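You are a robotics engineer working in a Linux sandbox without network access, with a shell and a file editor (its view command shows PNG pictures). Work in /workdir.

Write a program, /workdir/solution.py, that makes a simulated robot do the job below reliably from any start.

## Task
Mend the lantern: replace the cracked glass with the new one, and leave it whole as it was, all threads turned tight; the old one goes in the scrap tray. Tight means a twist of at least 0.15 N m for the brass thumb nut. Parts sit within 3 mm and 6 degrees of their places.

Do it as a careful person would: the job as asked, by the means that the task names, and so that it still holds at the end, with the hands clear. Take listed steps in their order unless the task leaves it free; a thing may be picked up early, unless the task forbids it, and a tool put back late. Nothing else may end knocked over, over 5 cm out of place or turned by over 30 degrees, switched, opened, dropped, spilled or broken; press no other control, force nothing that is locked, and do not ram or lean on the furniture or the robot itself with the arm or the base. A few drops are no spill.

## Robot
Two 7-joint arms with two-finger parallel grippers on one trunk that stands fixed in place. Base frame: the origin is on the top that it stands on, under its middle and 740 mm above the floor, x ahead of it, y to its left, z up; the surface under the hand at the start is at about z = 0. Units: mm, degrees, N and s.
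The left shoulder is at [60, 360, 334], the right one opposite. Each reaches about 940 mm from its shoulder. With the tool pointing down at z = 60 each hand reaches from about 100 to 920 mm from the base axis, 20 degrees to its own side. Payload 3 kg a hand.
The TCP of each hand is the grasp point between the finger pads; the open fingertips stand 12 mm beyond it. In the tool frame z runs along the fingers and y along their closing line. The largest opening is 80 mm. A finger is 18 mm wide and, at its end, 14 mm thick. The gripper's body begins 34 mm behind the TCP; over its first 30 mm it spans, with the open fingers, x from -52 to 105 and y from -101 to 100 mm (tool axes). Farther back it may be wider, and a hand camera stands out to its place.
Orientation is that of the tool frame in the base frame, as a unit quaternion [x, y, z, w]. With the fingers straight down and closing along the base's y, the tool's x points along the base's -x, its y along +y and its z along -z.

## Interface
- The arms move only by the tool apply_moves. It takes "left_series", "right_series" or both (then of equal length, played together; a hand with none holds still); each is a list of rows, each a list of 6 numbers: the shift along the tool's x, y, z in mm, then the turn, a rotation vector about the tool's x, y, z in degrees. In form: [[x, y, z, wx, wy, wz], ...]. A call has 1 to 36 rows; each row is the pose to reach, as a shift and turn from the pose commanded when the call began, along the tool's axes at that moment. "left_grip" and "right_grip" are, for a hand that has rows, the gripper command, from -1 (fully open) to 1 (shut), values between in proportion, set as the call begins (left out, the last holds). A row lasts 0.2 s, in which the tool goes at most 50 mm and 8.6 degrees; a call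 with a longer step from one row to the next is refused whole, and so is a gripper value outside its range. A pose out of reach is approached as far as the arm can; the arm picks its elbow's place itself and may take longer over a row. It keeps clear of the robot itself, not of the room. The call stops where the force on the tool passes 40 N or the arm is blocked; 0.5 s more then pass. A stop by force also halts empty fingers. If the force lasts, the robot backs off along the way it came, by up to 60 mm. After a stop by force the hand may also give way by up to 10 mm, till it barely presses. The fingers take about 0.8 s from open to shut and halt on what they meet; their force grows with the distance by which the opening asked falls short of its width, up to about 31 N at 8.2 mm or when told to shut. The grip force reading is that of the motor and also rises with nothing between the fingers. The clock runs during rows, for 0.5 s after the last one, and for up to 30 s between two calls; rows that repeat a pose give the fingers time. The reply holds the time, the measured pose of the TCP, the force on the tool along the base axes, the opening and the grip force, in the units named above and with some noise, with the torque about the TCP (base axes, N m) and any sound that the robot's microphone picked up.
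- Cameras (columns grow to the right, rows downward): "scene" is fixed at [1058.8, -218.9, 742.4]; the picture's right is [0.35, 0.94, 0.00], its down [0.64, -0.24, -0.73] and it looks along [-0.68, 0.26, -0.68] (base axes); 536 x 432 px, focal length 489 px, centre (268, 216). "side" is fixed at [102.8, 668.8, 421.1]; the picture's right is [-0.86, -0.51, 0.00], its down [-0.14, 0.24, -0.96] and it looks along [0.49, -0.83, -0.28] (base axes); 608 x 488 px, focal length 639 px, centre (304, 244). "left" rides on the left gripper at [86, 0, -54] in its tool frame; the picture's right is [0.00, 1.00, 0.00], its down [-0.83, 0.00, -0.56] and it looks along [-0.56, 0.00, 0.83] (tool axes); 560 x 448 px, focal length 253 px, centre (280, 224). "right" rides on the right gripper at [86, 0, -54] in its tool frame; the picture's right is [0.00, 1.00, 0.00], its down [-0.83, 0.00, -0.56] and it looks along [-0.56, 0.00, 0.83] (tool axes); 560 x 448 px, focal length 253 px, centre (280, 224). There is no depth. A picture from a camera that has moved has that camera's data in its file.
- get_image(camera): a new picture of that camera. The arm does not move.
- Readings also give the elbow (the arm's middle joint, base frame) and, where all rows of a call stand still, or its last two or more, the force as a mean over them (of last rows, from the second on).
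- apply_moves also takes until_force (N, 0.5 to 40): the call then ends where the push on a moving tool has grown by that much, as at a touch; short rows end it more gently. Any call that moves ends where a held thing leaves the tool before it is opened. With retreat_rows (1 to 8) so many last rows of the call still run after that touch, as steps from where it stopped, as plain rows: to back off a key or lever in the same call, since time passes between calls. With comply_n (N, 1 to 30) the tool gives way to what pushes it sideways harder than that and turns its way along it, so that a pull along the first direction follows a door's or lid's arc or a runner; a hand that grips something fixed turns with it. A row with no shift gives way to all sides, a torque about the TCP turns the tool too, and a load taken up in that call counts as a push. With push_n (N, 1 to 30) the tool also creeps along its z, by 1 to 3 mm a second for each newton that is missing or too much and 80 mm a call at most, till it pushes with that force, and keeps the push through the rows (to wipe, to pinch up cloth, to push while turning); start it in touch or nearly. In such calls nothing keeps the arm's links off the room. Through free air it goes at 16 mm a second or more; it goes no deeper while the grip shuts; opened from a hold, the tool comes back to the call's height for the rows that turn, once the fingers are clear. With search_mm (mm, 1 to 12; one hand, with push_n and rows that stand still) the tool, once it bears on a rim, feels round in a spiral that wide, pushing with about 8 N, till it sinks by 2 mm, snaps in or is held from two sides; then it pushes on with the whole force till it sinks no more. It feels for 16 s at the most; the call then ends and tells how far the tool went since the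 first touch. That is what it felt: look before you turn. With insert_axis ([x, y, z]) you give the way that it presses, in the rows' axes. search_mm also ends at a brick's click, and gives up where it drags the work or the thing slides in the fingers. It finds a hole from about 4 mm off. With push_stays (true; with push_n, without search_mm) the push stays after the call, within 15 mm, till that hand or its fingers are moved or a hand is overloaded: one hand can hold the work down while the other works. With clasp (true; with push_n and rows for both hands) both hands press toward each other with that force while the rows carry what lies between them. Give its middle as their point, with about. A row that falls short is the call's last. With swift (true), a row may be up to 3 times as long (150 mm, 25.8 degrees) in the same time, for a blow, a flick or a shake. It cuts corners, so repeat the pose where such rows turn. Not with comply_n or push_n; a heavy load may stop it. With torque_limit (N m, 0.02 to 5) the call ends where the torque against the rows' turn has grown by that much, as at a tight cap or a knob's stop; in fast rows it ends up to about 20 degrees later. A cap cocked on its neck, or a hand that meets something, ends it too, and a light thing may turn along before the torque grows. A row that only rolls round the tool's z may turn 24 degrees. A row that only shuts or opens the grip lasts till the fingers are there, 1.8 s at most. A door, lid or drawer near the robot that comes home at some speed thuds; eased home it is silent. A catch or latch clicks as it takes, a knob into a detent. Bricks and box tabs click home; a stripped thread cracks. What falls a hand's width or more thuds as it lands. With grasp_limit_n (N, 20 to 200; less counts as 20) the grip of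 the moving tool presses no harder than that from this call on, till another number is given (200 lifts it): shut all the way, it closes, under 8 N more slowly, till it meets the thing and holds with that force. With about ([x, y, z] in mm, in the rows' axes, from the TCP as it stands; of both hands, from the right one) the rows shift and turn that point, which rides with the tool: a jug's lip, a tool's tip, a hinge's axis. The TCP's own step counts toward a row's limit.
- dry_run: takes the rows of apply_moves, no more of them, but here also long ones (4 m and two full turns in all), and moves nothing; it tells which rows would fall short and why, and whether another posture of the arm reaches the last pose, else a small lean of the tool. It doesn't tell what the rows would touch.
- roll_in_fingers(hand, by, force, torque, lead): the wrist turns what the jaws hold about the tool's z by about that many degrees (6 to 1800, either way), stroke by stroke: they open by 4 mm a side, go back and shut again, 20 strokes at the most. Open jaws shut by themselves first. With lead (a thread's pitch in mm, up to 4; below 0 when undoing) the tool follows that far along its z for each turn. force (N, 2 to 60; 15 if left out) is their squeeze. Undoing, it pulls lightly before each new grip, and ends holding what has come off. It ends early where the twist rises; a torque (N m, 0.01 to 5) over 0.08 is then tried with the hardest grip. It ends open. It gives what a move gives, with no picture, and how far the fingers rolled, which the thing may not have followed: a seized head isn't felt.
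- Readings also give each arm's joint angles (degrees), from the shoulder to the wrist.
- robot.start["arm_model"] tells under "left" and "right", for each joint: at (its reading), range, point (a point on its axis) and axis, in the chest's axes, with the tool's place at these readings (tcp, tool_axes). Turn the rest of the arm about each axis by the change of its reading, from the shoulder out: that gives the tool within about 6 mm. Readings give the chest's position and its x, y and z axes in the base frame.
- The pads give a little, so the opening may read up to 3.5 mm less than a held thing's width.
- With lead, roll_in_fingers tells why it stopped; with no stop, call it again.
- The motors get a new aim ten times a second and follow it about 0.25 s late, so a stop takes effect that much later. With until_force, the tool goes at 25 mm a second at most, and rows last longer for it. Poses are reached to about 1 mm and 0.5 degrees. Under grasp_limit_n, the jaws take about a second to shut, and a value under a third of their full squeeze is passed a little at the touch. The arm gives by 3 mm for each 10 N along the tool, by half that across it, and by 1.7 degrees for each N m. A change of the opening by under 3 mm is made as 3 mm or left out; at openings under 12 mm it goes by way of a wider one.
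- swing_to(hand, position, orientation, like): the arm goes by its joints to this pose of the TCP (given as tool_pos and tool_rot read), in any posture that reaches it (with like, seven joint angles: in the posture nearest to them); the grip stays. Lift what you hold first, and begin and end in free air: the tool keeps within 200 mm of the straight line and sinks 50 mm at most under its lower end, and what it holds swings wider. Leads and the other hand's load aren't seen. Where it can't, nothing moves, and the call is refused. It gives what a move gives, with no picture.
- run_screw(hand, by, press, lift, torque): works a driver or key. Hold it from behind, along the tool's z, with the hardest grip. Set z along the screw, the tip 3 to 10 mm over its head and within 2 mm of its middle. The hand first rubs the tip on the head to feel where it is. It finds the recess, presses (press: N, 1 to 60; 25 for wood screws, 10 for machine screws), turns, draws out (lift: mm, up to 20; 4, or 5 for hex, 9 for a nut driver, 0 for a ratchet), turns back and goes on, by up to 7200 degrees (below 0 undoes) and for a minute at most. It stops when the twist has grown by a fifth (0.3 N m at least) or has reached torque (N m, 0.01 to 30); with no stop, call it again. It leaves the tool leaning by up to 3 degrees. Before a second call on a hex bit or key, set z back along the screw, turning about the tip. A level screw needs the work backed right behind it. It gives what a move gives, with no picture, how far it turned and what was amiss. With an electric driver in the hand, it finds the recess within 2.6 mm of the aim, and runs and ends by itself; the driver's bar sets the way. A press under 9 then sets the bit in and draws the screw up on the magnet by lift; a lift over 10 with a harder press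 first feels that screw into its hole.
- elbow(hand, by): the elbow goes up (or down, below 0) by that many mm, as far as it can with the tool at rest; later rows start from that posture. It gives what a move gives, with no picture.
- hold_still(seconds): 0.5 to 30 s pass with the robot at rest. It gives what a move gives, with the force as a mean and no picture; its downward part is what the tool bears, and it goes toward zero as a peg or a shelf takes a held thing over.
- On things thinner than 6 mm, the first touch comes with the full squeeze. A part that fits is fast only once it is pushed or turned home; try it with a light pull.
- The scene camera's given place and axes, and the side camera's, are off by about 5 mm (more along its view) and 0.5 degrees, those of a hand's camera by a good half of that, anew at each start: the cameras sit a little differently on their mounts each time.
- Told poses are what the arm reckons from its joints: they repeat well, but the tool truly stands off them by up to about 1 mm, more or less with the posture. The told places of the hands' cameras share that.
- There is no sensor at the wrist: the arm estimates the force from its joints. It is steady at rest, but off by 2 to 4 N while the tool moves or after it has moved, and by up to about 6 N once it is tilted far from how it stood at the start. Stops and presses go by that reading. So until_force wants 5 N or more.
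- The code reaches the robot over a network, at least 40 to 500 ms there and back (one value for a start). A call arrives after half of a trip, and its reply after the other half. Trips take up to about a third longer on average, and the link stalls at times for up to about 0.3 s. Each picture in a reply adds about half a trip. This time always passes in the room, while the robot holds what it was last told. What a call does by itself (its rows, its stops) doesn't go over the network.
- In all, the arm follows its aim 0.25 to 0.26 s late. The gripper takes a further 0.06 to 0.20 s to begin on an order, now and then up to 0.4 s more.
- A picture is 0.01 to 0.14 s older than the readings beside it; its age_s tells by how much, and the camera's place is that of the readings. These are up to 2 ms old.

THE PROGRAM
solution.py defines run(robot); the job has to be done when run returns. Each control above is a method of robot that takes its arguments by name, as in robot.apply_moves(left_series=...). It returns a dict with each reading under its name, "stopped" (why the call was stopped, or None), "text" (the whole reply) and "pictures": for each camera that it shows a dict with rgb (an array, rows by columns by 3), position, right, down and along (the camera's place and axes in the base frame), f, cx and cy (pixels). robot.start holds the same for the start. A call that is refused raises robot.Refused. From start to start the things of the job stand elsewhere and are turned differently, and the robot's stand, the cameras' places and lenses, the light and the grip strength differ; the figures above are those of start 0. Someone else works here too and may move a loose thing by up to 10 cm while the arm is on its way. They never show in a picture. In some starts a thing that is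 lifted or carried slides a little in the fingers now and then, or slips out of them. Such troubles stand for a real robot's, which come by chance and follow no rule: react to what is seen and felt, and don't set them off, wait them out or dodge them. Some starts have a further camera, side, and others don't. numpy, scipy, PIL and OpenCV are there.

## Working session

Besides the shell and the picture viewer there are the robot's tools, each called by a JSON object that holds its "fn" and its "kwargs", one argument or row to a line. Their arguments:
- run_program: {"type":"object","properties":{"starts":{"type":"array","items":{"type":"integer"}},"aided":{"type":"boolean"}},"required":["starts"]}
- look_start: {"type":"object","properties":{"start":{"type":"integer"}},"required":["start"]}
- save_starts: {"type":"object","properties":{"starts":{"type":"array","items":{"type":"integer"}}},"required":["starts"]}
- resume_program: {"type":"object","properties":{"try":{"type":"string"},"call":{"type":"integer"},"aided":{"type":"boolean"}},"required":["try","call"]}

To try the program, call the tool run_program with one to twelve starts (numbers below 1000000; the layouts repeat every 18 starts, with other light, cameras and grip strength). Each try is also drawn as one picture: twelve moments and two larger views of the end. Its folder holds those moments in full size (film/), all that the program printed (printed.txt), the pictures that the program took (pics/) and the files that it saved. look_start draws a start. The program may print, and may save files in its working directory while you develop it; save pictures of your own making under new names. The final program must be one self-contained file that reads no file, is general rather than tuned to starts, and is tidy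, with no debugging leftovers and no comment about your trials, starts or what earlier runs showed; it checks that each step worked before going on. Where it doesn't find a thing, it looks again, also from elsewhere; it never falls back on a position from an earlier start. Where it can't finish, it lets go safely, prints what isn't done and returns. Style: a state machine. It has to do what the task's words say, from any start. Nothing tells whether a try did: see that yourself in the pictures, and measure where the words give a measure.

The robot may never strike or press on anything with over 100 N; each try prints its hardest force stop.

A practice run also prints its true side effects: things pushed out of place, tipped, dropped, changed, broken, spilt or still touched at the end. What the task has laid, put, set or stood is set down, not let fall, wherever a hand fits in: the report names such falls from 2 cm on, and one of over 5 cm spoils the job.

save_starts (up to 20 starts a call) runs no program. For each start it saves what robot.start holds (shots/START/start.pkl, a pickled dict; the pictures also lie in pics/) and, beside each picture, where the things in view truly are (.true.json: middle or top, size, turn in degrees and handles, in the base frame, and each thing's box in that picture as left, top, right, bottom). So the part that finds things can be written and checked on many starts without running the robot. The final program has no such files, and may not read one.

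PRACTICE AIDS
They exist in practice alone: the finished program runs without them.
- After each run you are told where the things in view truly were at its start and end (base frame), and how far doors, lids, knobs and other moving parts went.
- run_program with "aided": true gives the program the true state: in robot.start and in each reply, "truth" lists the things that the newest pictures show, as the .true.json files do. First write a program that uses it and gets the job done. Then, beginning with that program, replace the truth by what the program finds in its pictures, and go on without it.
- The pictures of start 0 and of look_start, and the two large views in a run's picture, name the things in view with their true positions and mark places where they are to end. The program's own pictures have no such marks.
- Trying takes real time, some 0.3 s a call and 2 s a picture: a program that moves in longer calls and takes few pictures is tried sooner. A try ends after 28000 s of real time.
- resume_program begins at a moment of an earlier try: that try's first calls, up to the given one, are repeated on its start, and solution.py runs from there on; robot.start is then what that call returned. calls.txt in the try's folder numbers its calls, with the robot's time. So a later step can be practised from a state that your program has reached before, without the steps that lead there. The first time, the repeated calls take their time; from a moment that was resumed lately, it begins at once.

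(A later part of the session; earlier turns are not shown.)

View /tmp/o.png

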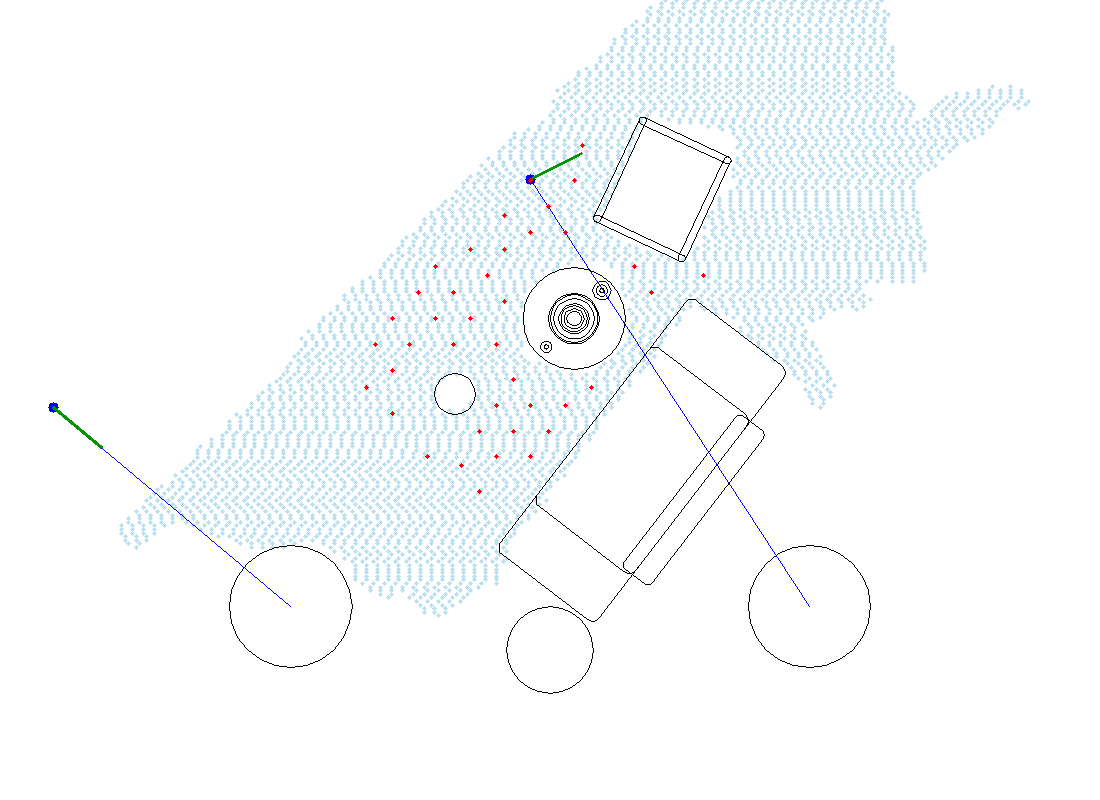

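```bash
cd /workdir; ls; ls dev; wc -l dev/p*.py; cat dev/build.py; cat dev/ed.py
```

```text
dev
pics
runs
shots
solution.py
start0
v
ba.py
build.py
cov.py
cov2.py
e1.py
e10.py
e2.py
e3.py
e4.py
e5.py
e6.py
e7.py
e8.py
e9.py
e9lib.py
ed.py
f.sh
faces.py
geo.py
lg.py
lint.py
mont.py
mp.py
nn.py
nuthist.py
p0_head.py
p1_view.py
p2_find.py
p3_arm.py
p4_place.py
p5_job.py
p9_dev.py
sh.py
slips.py
sn.py
t1.py
t2.py
t3.py
t4.py
vw.py
x1.py
x2.py
x3.py
x4.py
x5.py
xlib.py
   128 dev/p0_head.py
   305 dev/p1_view.py
   241 dev/p2_find.py
   303 dev/p3_arm.py
   431 dev/p4_place.py
   617 dev/p5_job.py
   123 dev/p9_dev.py
  2148 total
"""build.py final | dev [stop=STATE] [resume=TRY:CALL] [exp=file]"""
import sys,glob,pickle
src=''.join(open(f).read() for f in sorted(glob.glob('/workdir/dev/p[0-8]_*.py')))
if sys.argv[1]!='final':
    o=dict(a.split('=') for a in sys.argv[2:]); R=None
    if 'resume' in o:
        t,c=o['resume'].split(':'); R=(int(c),pickle.load(open(f'/workdir/runs/{t}/snaps.pkl','rb'))[int(c)])
    src+=open('/workdir/dev/p9_dev.py').read()+f"\nSTOP_AT={o.get('stop')!r}\nRESUME={R!r}\nDROP={o.get('drop',0)}\nMAXDROPS={o.get('maxdrops',2)}\nDROPWHAT={o.get('what','.')!r}\n"+(open(o['exp']).read() if 'exp' in o else '')
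compile(src,'s','exec'); open('/workdir/solution.py','w').write(src); print(len(src.split('\n')),'lines')
def sub(p,a,b):
    p='/workdir/dev/'+{'0':'p0_head','1':'p1_view','2':'p2_find','3':'p3_arm','4':'p4_place','5':'p5_job','9':'p9_dev'}[p]+'.py'
    s=open(p).read(); assert s.count(a)==1,(p,a,s.count(a)); open(p,'w').write(s.replace(a,b))
def func(p,name,new):
    """replace a def (method or function) by new text"""
    import re
    p='/workdir/dev/'+{'0':'p0_head','1':'p1_view','2':'p2_find','3':'p3_arm','4':'p4_place','5':'p5_job','9':'p9_dev'}[p]+'.py'
    L=open(p).read().split('\n'); I=[i for i,l in enumerate(L) if re.match(r'\s*def '+name+r'\(',l)]; assert len(I)==1,(name,I)
    i=I[0]; ind=len(L[i])-len(L[i].lstrip()); k=i+1
    while k<len(L) and (not L[k].strip() or len(L[k])-len(L[k].lstrip())>ind): k+=1
    while not L[k-1].strip(): k-=1
    if new.strip(): L[i:k]=new.strip('\n').split('\n')
    else: L[i:k+1]=[]
    open(p,'w').write('\n'.join(L))
```

```bash
cd /workdir; cat dev/p0_head.py dev/p1_view.py
```

```text
"""Mend the lantern: nuts off, roof off, old glass to the tray, new glass in, roof on, nuts tight.

Lengths are in mm and angles in degrees, in the base frame unless said otherwise.  The "yaw" of a
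hand that points down is the direction in which its camera looks.
"""
import copy
import re
from collections import Counter, namedtuple
from enum import Enum

import cv2
import numpy as np
from scipy import ndimage
from scipy.spatial.transform import Rotation

# The parts.  A part's own frame has its origin in the middle of its underside.
FOOT_R, FOOT_EDGE, FOOT_H = 70.8, 10.0, 18.0
SEAT_R, SEAT_TOP, CANDLE_R, CANDLE_TOP = 33.0, 26.0, 18.0, 76.0
ROD_OFFSET, ROD_R, COLLAR_R, COLLAR_TOP, THREAD_TOP, ROD_TOP = 55.0, 3.0, 7.8, 128.0, 137.0, 142.0
ROOF_R, ROOF_T, ROOF_HOLE_R, CHIMNEY_R, CHIMNEY_TOP, ROOF_H = 70.8, 3.0, 4.1, 14.0, 47.0, 65.0
NUT_R, NUT_H, NUT_HOLE_R, COUNTERSINK_R = 12.6, 12.0, 3.1, 4.0
NUT_SEAT = COLLAR_TOP + ROOF_T
GLASS_R, GLASS_BORE_R, GLASS_H, GLASS_BANDS = 28.0, 24.3, 110.0, ((15.0, 20.0), (91.4, 96.4))
TRAY_SIZE, TRAY_FLOOR, TRAY_H = (150.0, 130.0), 4.0, 35.0
LEAFLET_SIZE, RIB_OFFSET, RIB_BACK = (420.0, 148.0, 265.0), 126.0, 33.0
MAST = ((0.0, 0.0, 20.0), (-140.0, 0.0, 750.0), 45.0)

UP = np.array([0.0, 0.0, 1.0])


# ---------------------------------------------------------------------------------- geometry

def wrap(angle):
    return (angle + 180.0) % 360.0 - 180.0


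def heading(angle):
    """Level unit vector(s) at the given angle(s)."""
    a = np.radians(angle)
    return np.stack([np.cos(a), np.sin(a), np.zeros_like(a)], -1)


def bearing(vector):
    return np.degrees(np.arctan2(vector[..., 1], vector[..., 0]))


def length(vector):
    return np.linalg.norm(vector, axis=-1)


def unit(vector):
    return vector / np.maximum(length(vector), 1e-9)[..., None]


def dot(first, second):
    return (first * second).sum(-1, keepdims=True)


def at_height(point, z):
    return np.array([point[0], point[1], z], float)


def turn(rotation_vector):
    return Rotation.from_rotvec(rotation_vector, degrees=True).as_matrix()


def ring(radius, z, count, centre=(0.0, 0.0)):
    return at_height(centre, z) + radius * heading(np.arange(count) * 360.0 / count)


def grid(centre, reach, step):
    """Points of a level square grid about a centre."""
    ticks = np.arange(-reach, reach + step / 2, step)
    x, y = np.meshgrid(ticks + centre[0], ticks + centre[1], indexing="ij")
    return np.stack([x.ravel(), y.ravel(), np.zeros(x.size)], -1)


class Pose:
    """A place and an orientation."""

    def __init__(self, place, axes=None):
        self.place = np.array(place, float)
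        self.axes = np.eye(3) if axes is None else np.array(axes, float)

    @staticmethod
    def upright(place, yaw=0.0):
        return Pose(place, turn(yaw * UP))

    @staticmethod
    def tipped(place, axis):
        """The pose whose z is tipped over onto an axis."""
        return Pose(place, turn(np.degrees(np.arccos(np.clip(axis[2], -1, 1))) * unit(np.cross(UP, axis))))

    @staticmethod
    def downward(place, yaw, lean=0.0):
        """The pose of a hand that points down.  A lean over 0 raises its camera."""
        return Pose(place, turn(yaw * UP) @ np.diag([-1.0, 1.0, -1.0]) @ turn((0, lean, 0)))

    def __call__(self, points):
        return np.asarray(points) @ self.axes.T + self.place

    def __mul__(self, other):
        return Pose(self(other.place), self.axes @ other.axes)

    def inverse(self):
        return Pose(-self.place @ self.axes, self.axes.T)

    def shifted(self, by):
        return Pose(self.place + by, self.axes)

    def raised(self, by):
        return self.shifted(by * UP)

    def backed(self, by):
        return self.shifted(-by * self.axes[:, 2])

    def turned(self, rotation_vector):
        """Turned about its own axes."""
        return Pose(self.place, self.axes @ turn(rotation_vector))

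    @property
    def yaw(self):
        return float(bearing(self.axes[:, 1]) - 90.0)

    @property
    def tilt(self):
        return float(np.degrees(np.arccos(np.clip(self.axes[2, 2], -1, 1))))


# ---------------------------------------------------------------------------------- pictures

# Mixes of red, green and blue that are high on a material and low on what lies round it.
CHANNELS = {"brass": (0, 1, -1), "copper": (1, -1, 0), "not copper": (-1, 1, 0), "iron": (-1, 0, 0.5),
            "dark": (-0.5, -0.5, 0), "frost": (-0.5, 0, 1)}


def log_colour(rgb):
    """Redness, yellowness and brightness, as logarithms."""
    logs = np.log(cv2.GaussianBlur(rgb, (0, 0), 0.7) + 8.0)
    return np.dstack([logs[..., 0] - logs[..., 1], logs[..., 1] - logs[..., 2], logs.mean(-1)])


def wood_colour(colours):
    """The commonest yellowish one of some colours: the table's, under a camera's cast."""
    counts, reds, yellows = np.histogram2d(colours[:, 0], colours[:, 1], (40, 30), ((-0.1, 0.3), (0.2, 0.5)))
    i, j = np.unravel_index(ndimage.gaussian_filter(counts, 1.5).argmax(), counts.shape)
    near = length(colours[:, :2] - [reds[i], yellows[j]]) < 0.04
    return np.median(colours[near], axis=0) if near.any() else np.array([0.13, 0.3, 5.0])


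class Camera:
    """What is learnt about a camera: the error of its told mount, and the table's colour in it."""

    def __init__(self):
        self.mount = np.zeros(6)
        self.wood = None
        self.calibrated = False


class View:
    """A picture, with what hides things in it: the robot's limbs (two ends and a radius each), the hand
    that carries the camera, and that hand's load (clouds of points)."""

    def __init__(self, picture, camera, limbs=(), tool=None, opening=0.0, load=()):
        self.rgb = picture["rgb"].astype(np.float32)
        axes = np.array([picture["right"], picture["down"], picture["along"]]).T
        self.told = Pose(picture["position"], Rotation.from_matrix(axes).as_matrix())
        self.focal = picture["f"]
        self.centre = np.array([picture["cx"], picture["cy"]]) - 0.5
        self.camera, self.limbs, self.tool, self.opening, self.load = camera, limbs, tool, opening, load
        self.maps = {}

    def showing_load(self):
        view = copy.copy(self)
        view.load, view.maps = (), {name: values for name, values in self.maps.items() if name != "open"}
        return view

    def eye(self, mount=None):
        mount = self.camera.mount if mount is None else mount
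        return self.told * Pose(mount[:3], turn(mount[3:]))

    def project(self, points, mount=None):
        seen = self.eye(mount).inverse()(points)
        return seen[..., :2] / np.maximum(seen[..., 2:], 1e-3) * self.focal + self.centre

    def map(self, name):
        if name not in self.maps:
            self.maps[name] = np.ascontiguousarray(self.make_map(name), np.float32)
        return self.maps[name]

    def make_map(self, name):
        if name in CHANNELS:
            return cv2.GaussianBlur(self.rgb @ np.float32(CHANNELS[name]), (0, 0), 0.6)
        if name == "colour":
            colours = log_colour(self.rgb)
            return colours - (wood_colour(colours.reshape(-1, 3)) if self.camera.wood is None else self.camera.wood)
        if name == "open":
            return self.open_area()
        red, yellow, bright = np.moveaxis(self.map("colour"), -1, 0)
        if name == "is wood":
            return (abs(red - 0.01) < 0.08) & (abs(yellow - 0.03) < 0.1) & (bright > -0.9)
        if name == "is copper":
            return (red > 0.11) & (yellow < red + 0.15) & (yellow > -0.15)
        if name == "is smoky":
            return (bright < -0.5) & (red < 0.03)
        if name == "is brass":
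            return (yellow > 0.3) & (yellow > red + 0.2)
        if name == "is dark":
            return (bright < -0.45) & (red < 0.0) & (yellow < -0.1)
        if name == "is grey":
            return (yellow < -0.19) & (red < 0.02)
        if name == "is paper":
            return (yellow < -0.17) & (red < 0.02) & (bright > -0.3)
        if name == "streak":
            blue = np.log(self.map("frost").clip(-20) + 80.0)
            hat = cv2.morphologyEx(blue, cv2.MORPH_TOPHAT, cv2.getStructuringElement(cv2.MORPH_ELLIPSE, (9, 9)))
            return cv2.GaussianBlur(np.clip(hat / 0.25, 0.0, 1.0), (0, 0), 1.2)
        raise KeyError(name)

    def open_area(self):
        """One where the picture is not hidden by the robot."""
        ball = np.r_[ring(1.0, 0.0, 8), ring(0.7, 0.7, 6), ring(0.7, -0.7, 6)]
        bodies = [(np.linspace(start, end, 4)[:, None] + radius * ball).reshape(-1, 3) for start, end, radius in self.limbs]
        if self.tool is not None:
            gap, slack = self.opening / 2, 0.5 if self.camera.calibrated else 6.0
            boxes = [((-9, 9), (side * gap, side * (gap + 14)), (-10, 12)) for side in (-1, 1)]
            boxes += [((-11, 11), (side * (gap + 4), side * (gap + 30)), (-45, -10)) for side in (-1, 1)]
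            boxes += [((-30, 22), (-100, 100), (-50, -36))]
            for box in boxes:
                spans = [(min(span) - slack, max(span) + slack) for span in box]
                bodies.append(self.tool(np.stack(np.meshgrid(*spans), -1).reshape(-1, 3)))
        area = np.zeros(self.rgb.shape[:2], np.uint8)
        area[2:-2, 2:-2] = 1
        for points in bodies + list(self.load):
            points = points[self.eye().inverse()(points)[:, 2] > 10.0]
            if len(points):
                cv2.fillConvexPoly(area, cv2.convexHull(self.project(points).astype(np.int32)), 0)
        return area

    def read(self, name, pixels, method=cv2.INTER_LINEAR):
        """A map's values at pixels (an array of any shape by 2); zero outside the picture."""
        count = int(np.prod(pixels.shape[:-1]))
        flat = np.zeros((-(-count // 1024) * 1024, 2), np.float32)
        flat[:count] = pixels.reshape(-1, 2).clip(-99, 9999)
        values = cv2.remap(self.map(name), flat.reshape(-1, 1024, 2), None, method)
        return values.ravel()[:count].reshape(pixels.shape[:-1])


def learn_wood(views, place):
    """Takes the table's colour from round a place on it, in views of one camera.  Farther off, the floor may pass for it."""
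    colours = []
    for view in views:
        pixels = view.project(grid(place, 160.0, 5.0))
        columns, rows = pixels[view.read("open", pixels) > 0.99].astype(int).T
        colours.append(log_colour(view.rgb)[rows, columns])
        view.maps = {}
    if sum(map(len, colours)) > 500:
        views[0].camera.wood = wood_colour(np.concatenate(colours))


def share(views, name, points):
    """For each row of points: the mean of a map over those in sight, and what part of them is in sight."""
    total = sightings = 0.0
    for view in views:
        pixels = view.project(points)
        in_sight = view.read("open", pixels)
        total = total + view.read(name, pixels) * in_sight
        sightings = sightings + in_sight
    seen = np.minimum(sightings, 1.0).mean(-1)
    return (total / np.maximum(sightings, 1.0)).mean(-1) / np.maximum(seen, 0.4), seen


# ---------------------------------------------------------------------------------- fitting outlines

# An edge belongs to an upright cylinder: its outline round both ends ("rim") or its two sides
# ("wall"), with the channel higher inside; or a stripe of any colour round its wall ("band") or on
# its top ("lip").  A solid hides what lies behind it.  A shape is taken as seen when, in each
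# channel, the share of the edges in sight that match is enough; its last edge must be in sight.
Edge = namedtuple("Edge", "kind channel x radius bottom top count")
Solid = namedtuple("Solid", "x radius bottom top")
Shape = namedtuple("Shape", "edges solids enough")
Matches = namedtuple("Matches", "points pixels normals found slack channels")
Fit = namedtuple("Fit", "pose support good")

NUT = Shape([Edge("rim", "change", 0, NUT_R, 0, NUT_H, 32), Edge("rim", "change", 0, NUT_R, NUT_H, NUT_H, 48),
             Edge("rim", "dark", 0, NUT_HOLE_R, NUT_H, NUT_H, 16)], [], 0.68)
NUT_UNDERSIDE = NUT._replace(edges=NUT.edges[:2] + [NUT.edges[2]._replace(radius=COUNTERSINK_R)])
ROD_TIP = Shape([Edge("wall", "brass", 0, ROD_R, NUT_SEAT + 2, ROD_TOP - 3, 24)], [], 0.6)
ROOF = Shape([Edge("rim", "copper", 0, ROOF_R, 0, ROOF_T, 90)]
             + [Edge("rim", "not copper", x, ROOF_HOLE_R, ROOF_T, ROOF_T, 20) for x in (-ROD_OFFSET, ROD_OFFSET)],
             [Solid(0, CHIMNEY_R + 1, 10, CHIMNEY_TOP), Solid(0, 9, CHIMNEY_TOP, ROOF_H), Solid(0, 24, 5, 10)], 0.4)
ROOF_RIM = Shape(ROOF.edges[:1], [], 0.5)
GLASS = Shape([Edge("band", "any", 0, GLASS_R, low, high, 48) for low, high in GLASS_BANDS]
              + [Edge("lip", "any", 0, GLASS_R, GLASS_H, GLASS_H, 48)], [], 0.42)


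def lantern_shape(roof, nuts, glass):
    """The lantern with or without roof and glass.  nuts gives for each rod the height of its nut, or None."""
    edges, solids = [Edge("rim", "iron", 0, FOOT_R, 0, FOOT_EDGE, 72)], [Solid(0, CANDLE_R + 2, FOOT_H, CANDLE_TOP)]
    if glass:
        solids.append(Solid(0, GLASS_R + 2, FOOT_H, COLLAR_TOP))
    if roof:
        solids += [Solid(s.x, s.radius, s.bottom + COLLAR_TOP, s.top + COLLAR_TOP) for s in ROOF.solids]
        solids.append(Solid(0, ROOF_R + 2, COLLAR_TOP, NUT_SEAT - 1))
    if nuts == [NUT_SEAT, NUT_SEAT]:
        edges.append(Edge("rim", "copper", 0, ROOF_R, COLLAR_TOP, NUT_SEAT, 60))
    for x, z in zip((ROD_OFFSET, -ROD_OFFSET), nuts):
        if z is not None:
            edges.append(Edge("rim", "brass", x, NUT_R, z + NUT_H, z + NUT_H, 40))
        elif roof:
            edges.append(ROD_TIP.edges[0]._replace(x=x))
        else:
            edges.append(Edge("rim", "brass", x, COLLAR_R, COLLAR_TOP, COLLAR_TOP, 40))
            solids.append(Solid(x, ROD_R + 0.5, COLLAR_TOP + 1, ROD_TOP))
    return Shape(edges, solids, 0.35 if roof else 0.27)


def outline(edge, eye):
    """Points of an edge as seen from an eye, with tangents and the way outward (a stripe's half width)."""
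    centre, angles = np.array([edge.x, 0.0, 0.0]), np.arange(edge.count) * 360.0 / edge.count
    if edge.kind == "wall":
        graze = np.degrees(np.arccos(min(edge.radius / length((eye - centre)[:2]), 1.0)))
        radial = heading(bearing(eye - centre) + graze * np.resize([1, -1], edge.count))
        heights = np.linspace(edge.bottom, edge.top, edge.count)[:, None] * UP
        return centre + edge.radius * radial + heights, np.tile(UP, (edge.count, 1)), radial
    radial = heading(angles)
    base, tangent = centre + edge.radius * radial, np.cross(UP, radial)
    if edge.kind == "rim":
        facing = ((eye - base) * radial).sum(-1) > 0
        return base + np.where(facing, edge.bottom, edge.top)[:, None] * UP, tangent, radial
    half = ((edge.top - edge.bottom) * UP + (edge.kind == "lip") * (GLASS_R - GLASS_BORE_R) * radial) / 2
    return base + edge.top * UP - half, tangent, half


def hidden(points, eye, solids):
    behind = np.zeros(len(points), bool)
    rise = eye[2] - points[:, 2]
    for solid in solids:
        for z in np.linspace(solid.bottom, solid.top, 6):
            part = (z - points[:, 2]) / np.where(abs(rise) < 1e-6, 1e-6, rise)
            crossing = points + part[:, None] * (eye - points)
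            behind |= (part > 0) & (part < 1) & (np.hypot(crossing[:, 0] - solid.x, crossing[:, 1]) < solid.radius)
    return behind


def edge_strength(view, edge, places, normals, widths):
    """How much an edge shows at places in a picture (points by steps by 2)."""
    def fall(name, at):
        return (view.read(name, at - 0.8 * normals[:, None], cv2.INTER_CUBIC)
                - view.read(name, at + 0.8 * normals[:, None], cv2.INTER_CUBIC))
    if edge.channel == "change":
        return length(np.stack([fall(name, places) for name in ("brass", "copper", "dark")], -1))
    if edge.channel != "any":
        return fall(edge.channel, places)
    half = (normals * np.maximum(widths, 1.2)[:, None])[:, None]
    first, second = (np.stack([fall(name, places + side * half) for name in ("dark", "frost")], -1) for side in (-1, 1))
    return (length(first - second) - 0.7 * length(first + second)) / 2


def find_edges(view, shape, pose, mount, reach):
    """Looks across the expected edges for the real ones."""
    eye = pose.inverse()(view.eye(mount).place)
    steps = np.arange(-reach - 0.5, reach + 0.51, 0.5)
    results = []
    for edge in shape.edges:
        points, tangent, outward = outline(edge, eye)
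        pixels = view.project(pose(points), mount)
        along = view.project(pose(points + 0.1 * tangent), mount) - pixels
        normals = along[:, ::-1] * [1, -1] / np.maximum(length(along), 1e-9)[:, None]
        out = ((view.project(pose(points + outward), mount) - pixels) * normals).sum(-1)
        normals *= np.sign(out)[:, None]
        keep = (view.read("open", pixels) > 0.99) & ~hidden(points, eye, shape.solids)
        keep &= abs(out) > (0.6 if edge.channel == "any" else 0.1)
        if not keep.any():
            continue
        points, pixels, normals = points[keep], pixels[keep], normals[keep]
        strength = edge_strength(view, edge, pixels[:, None] + steps[:, None] * normals[:, None], normals, abs(out[keep]))
        peak = (strength[:, 1:-1] * np.exp(-0.5 * (steps[1:-1] / reach) ** 2)).argmax(-1) + 1
        before, top, after = (strength[np.arange(len(peak)), peak + k] for k in (-1, 0, 1))
        offset = steps[peak] + (0.25 * (before - after) / np.minimum(before - 2 * top + after, -1e-6)).clip(-0.5, 0.5)
        found = (top > 5.0) & (top >= 0.93 * np.maximum(before, after))
        slack = np.maximum(0.6 * view.focal / length(points - eye), 1.0)
        results.append((points, pixels + offset[:, None] * normals, normals, found, slack, [edge.channel] * len(found)))
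    return Matches(*[np.concatenate(column) for column in zip(*results)]) if results else None


def fit(views, shape, pose, freedom, reach=8.0, camera=None):
    """Moves a pose till the shape's edges lie on those in the views.

    freedom says how far the pose may be off: three shifts and three turns along the part's own axes.
    With a camera, its mount is fitted too.
    """
    spread = np.r_[freedom, [10.0] * 3 + [1.0] * 3 if camera else [0.0] * 6]
    free = np.flatnonzero(spread)
    values = np.r_[np.zeros(6), camera.mount if camera else np.zeros(6)]

    def unpack(v):
        return pose * Pose(v[:3], turn(v[3:6])), v[6:] if camera else None

    def misses(v, sights):
        moved, mount = unpack(v)
        return np.concatenate([((view.project(moved(m.points), mount) - m.pixels) * m.normals).sum(-1) for view, m in sights])

    for width in (reach, reach, max(reach / 2, 2.5), max(reach / 4, 2.5), 2.5):
        sights = [(view, find_edges(view, shape, *unpack(values), width)) for view in views]
        sights = [sight for sight in sights if sight[1]]
        if not sights:
            return Fit(pose, 0.0, False)
        found = np.concatenate([m.found for _, m in sights])
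        for softness in (1.0, 0.6, 0.3, 0.2):
            miss = misses(values, sights)
            slopes = np.stack([(misses(values + 0.01 * np.eye(12)[k], sights) - miss) / 0.01 for k in free], -1)
            weighted = slopes.T * (found / (1.0 + (miss / (softness * width)) ** 2))
            prior = 1.0 / spread[free] ** 2
            values[free] -= np.linalg.solve(weighted @ slopes + np.diag(prior), weighted @ miss + prior * values[free])
    match = found & (abs(misses(values, sights)) < np.concatenate([m.slack for _, m in sights]))
    channels = np.concatenate([m.channels for _, m in sights])
    support = min([match[channels == name].mean() for name in set(channels) if (channels == name).sum() >= 10], default=0.0)
    good = (support >= shape.enough and len(match) >= 0.2 * sum(edge.count for edge in shape.edges)
            and (channels == shape.edges[-1].channel).sum() >= 10)
    if camera and good:
        camera.mount, camera.calibrated = values[6:], True
    return Fit(unpack(values)[0], float(support), good)


def best_fit(views, shape, poses, freedom, reach=8.0):
    return max((fit(views, shape, pose, freedom, reach) for pose in poses), key=lambda result: (result.good, result.support))


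STANDING = (20, 20, 0, 0, 0, 0)
STANDING_TURNED = (20, 20, 0, 0, 0, 20)
UPRIGHT = (10, 10, 10, 0, 0, 0)
ANYHOW = (10, 10, 10, 10, 10, 0)
```

```bash
cd /workdir; cat dev/p2_find.py
```

```text
# ---------------------------------------------------------------------------------- finding things

WORK_CENTRE, WORK_REACH = np.array([350.0, 0.0, 0.0]), 700.0


def best_place(score, centre, reach, step, yaws=(0.0,), allowed=None):
    """The allowed upright pose with the highest score(places, yaw): on a grid, then on a finer one."""
    best = (0.0, at_height(centre, 0), 0.0)
    places, yaw_step = grid(centre, reach, step), (yaws[1] - yaws[0] if len(yaws) > 1 else 0.0)
    for _ in range(2):
        places = places[allowed(places)] if allowed else places
        for yaw in yaws if len(places) else ():
            values = score(places, yaw)
            if values.max() > best[0]:
                best = (float(values.max()), places[values.argmax()], float(yaw))
        places = grid(best[1], step, step / 4)
        yaws = np.unique(best[2] + yaw_step * np.linspace(-1, 1, 9))
    return Pose.upright(best[1], best[2]), best[0]


def toward_eye(view, places, radius, z, angles):
    """Points round each place, at the given angles from the side that faces the camera."""
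    return places[:, None] + radius * heading(bearing(view.eye().place - places)[:, None] + angles) + z * UP


def find_lantern(views, centre=WORK_CENTRE, reach=WORK_REACH):
    """The closed lantern: a copper disc of the roof's size with the dark foot showing beneath it."""
    def score(places, _):
        total = 0.0
        for view in views:
            inside = share([view], "is copper", places[:, None] + ring(58, NUT_SEAT, 20))[0]
            outside = share([view], "is copper", places[:, None] + ring(90, NUT_SEAT, 20))[0]
            foot = share([view], "is dark", toward_eye(view, places, 62, 12, np.linspace(-40, 40, 6)))[0]
            total = total + (inside - outside).clip(0) * (0.25 + 0.75 * foot)
        return total
    return best_place(score, centre, reach, 10.0)


def find_foot(views, centre, reach):
    """The lantern in any state, by its dark foot with the table round it."""
    def score(places, _):
        total = 0.0
        for view in views:
            side = np.linspace(-70, 70, 12)
            inside = share([view], "is dark", toward_eye(view, places, 64, 12, side))[0]
            outside = share([view], "is dark", toward_eye(view, places, 82, 0, side))[0]
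            total = total + (inside - outside).clip(0)
        return total / len(views)
    return best_place(score, centre, reach, 6.0)


def find_rod_line(views, place):
    """The yaw (of two opposite ones) at which both nuts show on the closed lantern."""
    yaws = np.arange(0.0, 180.0, 1.0)
    patch = np.concatenate([ring(radius, NUT_SEAT + NUT_H, 6) for radius in (3.5, 7.0)])
    values = sum(share(views, "is brass", at_height(place, 0) + side * ROD_OFFSET * heading(yaws)[:, None] + patch)[0]
                 for side in (-1, 1))
    return float(yaws[ndimage.gaussian_filter1d(values, 2.0, mode="wrap").argmax()])


def rectangle(half_x, half_y, z, count):
    """Points along the sides of a rectangle, short of its corners."""
    t, one = np.linspace(-0.8, 0.8, count), np.ones(count)
    sides = np.concatenate([np.c_[t, one], np.c_[t, -one], np.c_[one, t], np.c_[-one, t]])
    return np.c_[sides * [half_x, half_y], np.full(len(sides), z)]


def find_tray(views, centre, reach, allowed):
    """A grey rectangle of the tray's size with the table round it."""
    x, y = TRAY_SIZE[0] / 2, TRAY_SIZE[1] / 2
    inside = np.r_[rectangle(x - 9, y - 9, TRAY_H, 4), rectangle(x / 2, y / 2, 20, 2)]
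    outside = np.r_[rectangle(x + 12, y + 12, TRAY_H, 4), rectangle(x + 12, y + 12, 0, 4)]

    def score(places, yaw):
        spin = Pose.upright(np.zeros(3), yaw)
        grey, seen = share(views, "is grey", places[:, None] + spin(inside))
        return grey * share(views, "is wood", places[:, None] + spin(outside))[0] * seen
    return best_place(score, centre, reach, 14.0, np.arange(0.0, 180.0, 20.0), allowed)


def find_leaflet(views, lantern, table):
    """The leaning sheet, by its white border and the table before it but not under it.  It faces along its own -y."""
    width, depth, height = LEAFLET_SIZE

    def face(across, up):
        across, up = np.broadcast_arrays(across, up)
        return np.stack([across * width / 2, (up - 0.5) * depth, up * height], -1)

    along, rising = np.linspace(-0.9, 0.9, 8), np.linspace(0.1, 0.9, 5)
    inside = np.r_[face(along, 0.05), face(-0.93, rising), face(0.93, rising), face(along[::2], 0.5)]
    before = face(along, 0.0) - [0, 14, 0]
    beside = np.r_[face(-1.08, rising), face(1.08, rising)]
    under = rectangle(width / 2 - 12, depth / 2 - 12, 0, 8)

    def score(places, yaw):
        spin = Pose.upright(np.zeros(3), yaw)
        fronts = [view for view in views if (view.eye().place - lantern.place) @ spin([0, -height, depth]) > 0]
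        faces_lantern = (lantern.place - places) @ spin.axes[:, 1] < -depth / 2 - FOOT_R
        values = np.zeros(len(places))
        if fronts and faces_lantern.any():
            chosen = places[faces_lantern, None]
            white, seen = share(fronts, "is paper", chosen + spin(inside))
            values[faces_lantern] = ((white - 0.6 * share(fronts, "is paper", chosen + spin(beside))[0]).clip(0)
                                     * share(fronts, "is wood", chosen + spin(before))[0] * seen
                                     * (1 - table.bare(chosen + spin(under)).mean(-1)) ** 2)
        return values
    return best_place(score, lantern.place, 420.0, 12.0, np.arange(0.0, 360.0, 5.0))


# A loose part is found by a cylinder, its body.  score(view, middles, axes) tells how well guesses at the
# body's middle and axis fit a view, and how much of each is in sight.  tilts are those to try, 0 first.
Body = namedtuple("Body", "radius height score tilts step")


def silhouette(view, middles, axes, radius, height):
    """Points inside the outlines of cylinders, and points close round them."""
    angles, gap = np.radians(np.arange(15.0, 360.0, 30.0))[:, None], 3.0 + radius / 8
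    rays = unit(middles - view.eye().place)
    across = unit(np.cross(rays, axes))
    outward = across * np.cos(angles) + np.cross(rays, across) * np.sin(angles)
    along = dot(outward, axes)
    rim = height / 2 * (3 * along).clip(-1, 1) * axes + radius * unit(outward - along * axes)
    return (middles + np.concatenate([0.45 * rim, 0.85 * rim], 1),
            middles + np.concatenate([rim + gap / 2 * outward, rim + 2 * gap * outward], 1))


def metal_body(name, radius, height, tilts, step):
    """A body of one metal.  Paper round it speaks for a mere picture of it on the leaflet."""
    def score(view, middles, axes):
        inside, outside = silhouette(view, middles, axes, radius, height)
        value, seen = share([view], name, inside)
        return value - share([view], name, outside)[0] - 0.6 * share([view], "is paper", outside)[0], seen
    return Body(radius, height, score, tilts, step)


def pale_rings(view, middles, axes, rings):
    """A score for a glass by thin pale rings: each by its distance from the middle toward the eye, and its arc."""
    rays = unit(middles - view.eye().place)
    axes = -axes * np.sign(dot(rays, axes))
    near = -unit(rays - dot(rays, axes) * axes)
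    on, beside = [], []
    for offset, radius, arc in rings:
        angles = np.radians(np.linspace(-arc, arc, 10))[:, None]
        radial = near * np.cos(angles) + np.cross(axes, near) * np.sin(angles)
        on.append(middles + offset * axes + radius * radial)
        beside.append(middles + (offset - 9) * axes + (radius + 8) * radial)
    streak, seen = share([view], "streak", np.concatenate(on, 1))
    return streak - share([view], "streak", np.concatenate(beside, 1))[0], seen


def clear_glass(view, middles, axes):
    band = np.mean(GLASS_BANDS[1]) - GLASS_H / 2
    value, seen = pale_rings(view, middles, axes, ((-band, GLASS_R, 80), (band, GLASS_R, 80), (GLASS_H / 2, GLASS_R - 2, 160)))
    paper = share([view], "is paper", silhouette(view, middles, axes, GLASS_R, GLASS_H)[1][:, 12:])[0]
    return 1.8 * value * (1 - 0.8 * paper), seen


def smoky_glass(view, middles, axes):
    inside, outside = silhouette(view, middles, axes, GLASS_R, GLASS_H)
    value, seen = share([view], "is smoky", inside)
    lip = pale_rings(view, middles, axes, ((GLASS_H / 2, GLASS_R - 2, 160),))[0]
    return 0.8 * (value - share([view], "is smoky", outside)[0]) + 0.6 * lip, seen


NUT_BODY = metal_body("is brass", NUT_R, NUT_H, (0, 90), 6.0)
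ROOF_BODY = metal_body("is copper", ROOF_R, ROOF_T, (0, 15, 42, 42, 42, 70), 12.0)
NEW_BODY = Body(GLASS_R, GLASS_H, clear_glass, (0, 30, 65, 90, 90, 90, 90), 5.0)
OLD_BODY = Body(GLASS_R, GLASS_H, smoky_glass, (0, 30, 65, 90, 90, 90, 90), 9.0)


def find_body(views, body, places, supports, allowed, standing):
    """Likely poses of a body with their scores, the best first: guessed at the places, then improved step by step.

    supports are the heights of what it may lie on at each place; standing keeps it upright on the table.
    """
    def resting(axes):
        return body.radius * length(axes[..., :2]) + body.height / 2 * abs(axes[..., 2])

    def rate(middles, axes):
        sights = np.array([body.score(view, middles[:, None], axes[:, None]) for view in views])
        return (sights[:, 0] * sights[:, 1]).sum(0) / np.maximum(sights[:, 1].sum(0), 0.6 * len(views)) * allowed(middles)

    chance, guesses = np.random.default_rng(0), []
    for tilt in np.radians(body.tilts[:1] if standing else body.tilts):
        axes = np.sin(tilt) * heading(chance.uniform(0, 360, len(places))) + np.cos(tilt) * UP
        heights = resting(axes) + (not standing) * supports * chance.uniform(-1, 2, len(places)).clip(0, 1)
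        middles = places + heights[:, None] * UP
        values = rate(middles, axes)
        guesses += [(middles[i], axes[i]) for i in np.argsort(-values)[:40 if standing else 14]]
    middles, axes = np.swapaxes(guesses, 0, 1)
    for spread in (1.0, 0.7, 0.5, 0.35, 0.25, 0.15, 0.1):
        steps = chance.normal(0, spread, (2, len(middles), 24, 3)) * (np.arange(24) > 0)[:, None]
        axes = unit(axes[:, None] + (not standing) * 0.2 * steps[0])
        middles = middles[:, None] + body.step * steps[1] * (1, 1, not standing)
        middles[..., 2] = np.maximum(middles[..., 2], resting(axes))
        values = rate(middles.reshape(-1, 3), axes.reshape(-1, 3)).reshape(-1, 24)
        best = np.arange(len(values)), values.argmax(-1)
        middles, axes, values = middles[best], axes[best], values[best]
    found = []
    for i in np.argsort(-values):
        if all(length(middles[i] - pose(body.height / 2 * UP)) > body.radius for pose, _ in found):
            found.append((Pose.tipped(middles[i], axes[i] * np.sign(axes[i, 2])).backed(body.height / 2), float(values[i])))
    return found


class TableMap:
    """Where two views or more show bare table, and how far places are from its edge.  The robot's feet stand on it too."""
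    REACH, STEP = 650.0, 5.0

    def __init__(self, views, centre, feet):
        self.centre, self.corner, self.feet, self.votes = centre, centre[:2] - self.REACH, feet, 0
        self.wood = self.to_edge = None
        self.add(views)

    def add(self, views):
        places = grid(self.centre, self.REACH, self.STEP)
        side = int(round(np.sqrt(len(places))))
        for view in views:
            self.votes += ndimage.uniform_filter(share([view], "is wood", places[:, None])[0].reshape(side, side), 5) > 0.55
        self.wood = ndimage.binary_opening(self.votes >= 2, iterations=3)
        labels, count = ndimage.label(self.wood)
        if count:
            self.wood = labels == np.bincount(labels[self.wood]).argmax()
        hull, cells = np.zeros((side, side), np.uint8), np.r_[np.argwhere(self.wood), self.cells(self.feet)]
        cv2.fillConvexPoly(hull, cv2.convexHull(cells[:, ::-1].astype(np.int32)), 1)
        self.to_edge = ndimage.distance_transform_edt(np.pad(hull, 1))[1:-1, 1:-1] * self.STEP

    def cells(self, places):
        return np.round((np.asarray(places)[..., :2] - self.corner) / self.STEP).astype(int)

    def lookup(self, table, places):
        cells = self.cells(places).clip(0, len(table) - 1)
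        return table[cells[..., 0], cells[..., 1]]

    def edge_distance(self, places):
        return self.lookup(self.to_edge, places)

    def bare(self, places):
        return self.lookup(self.wood, places)
```

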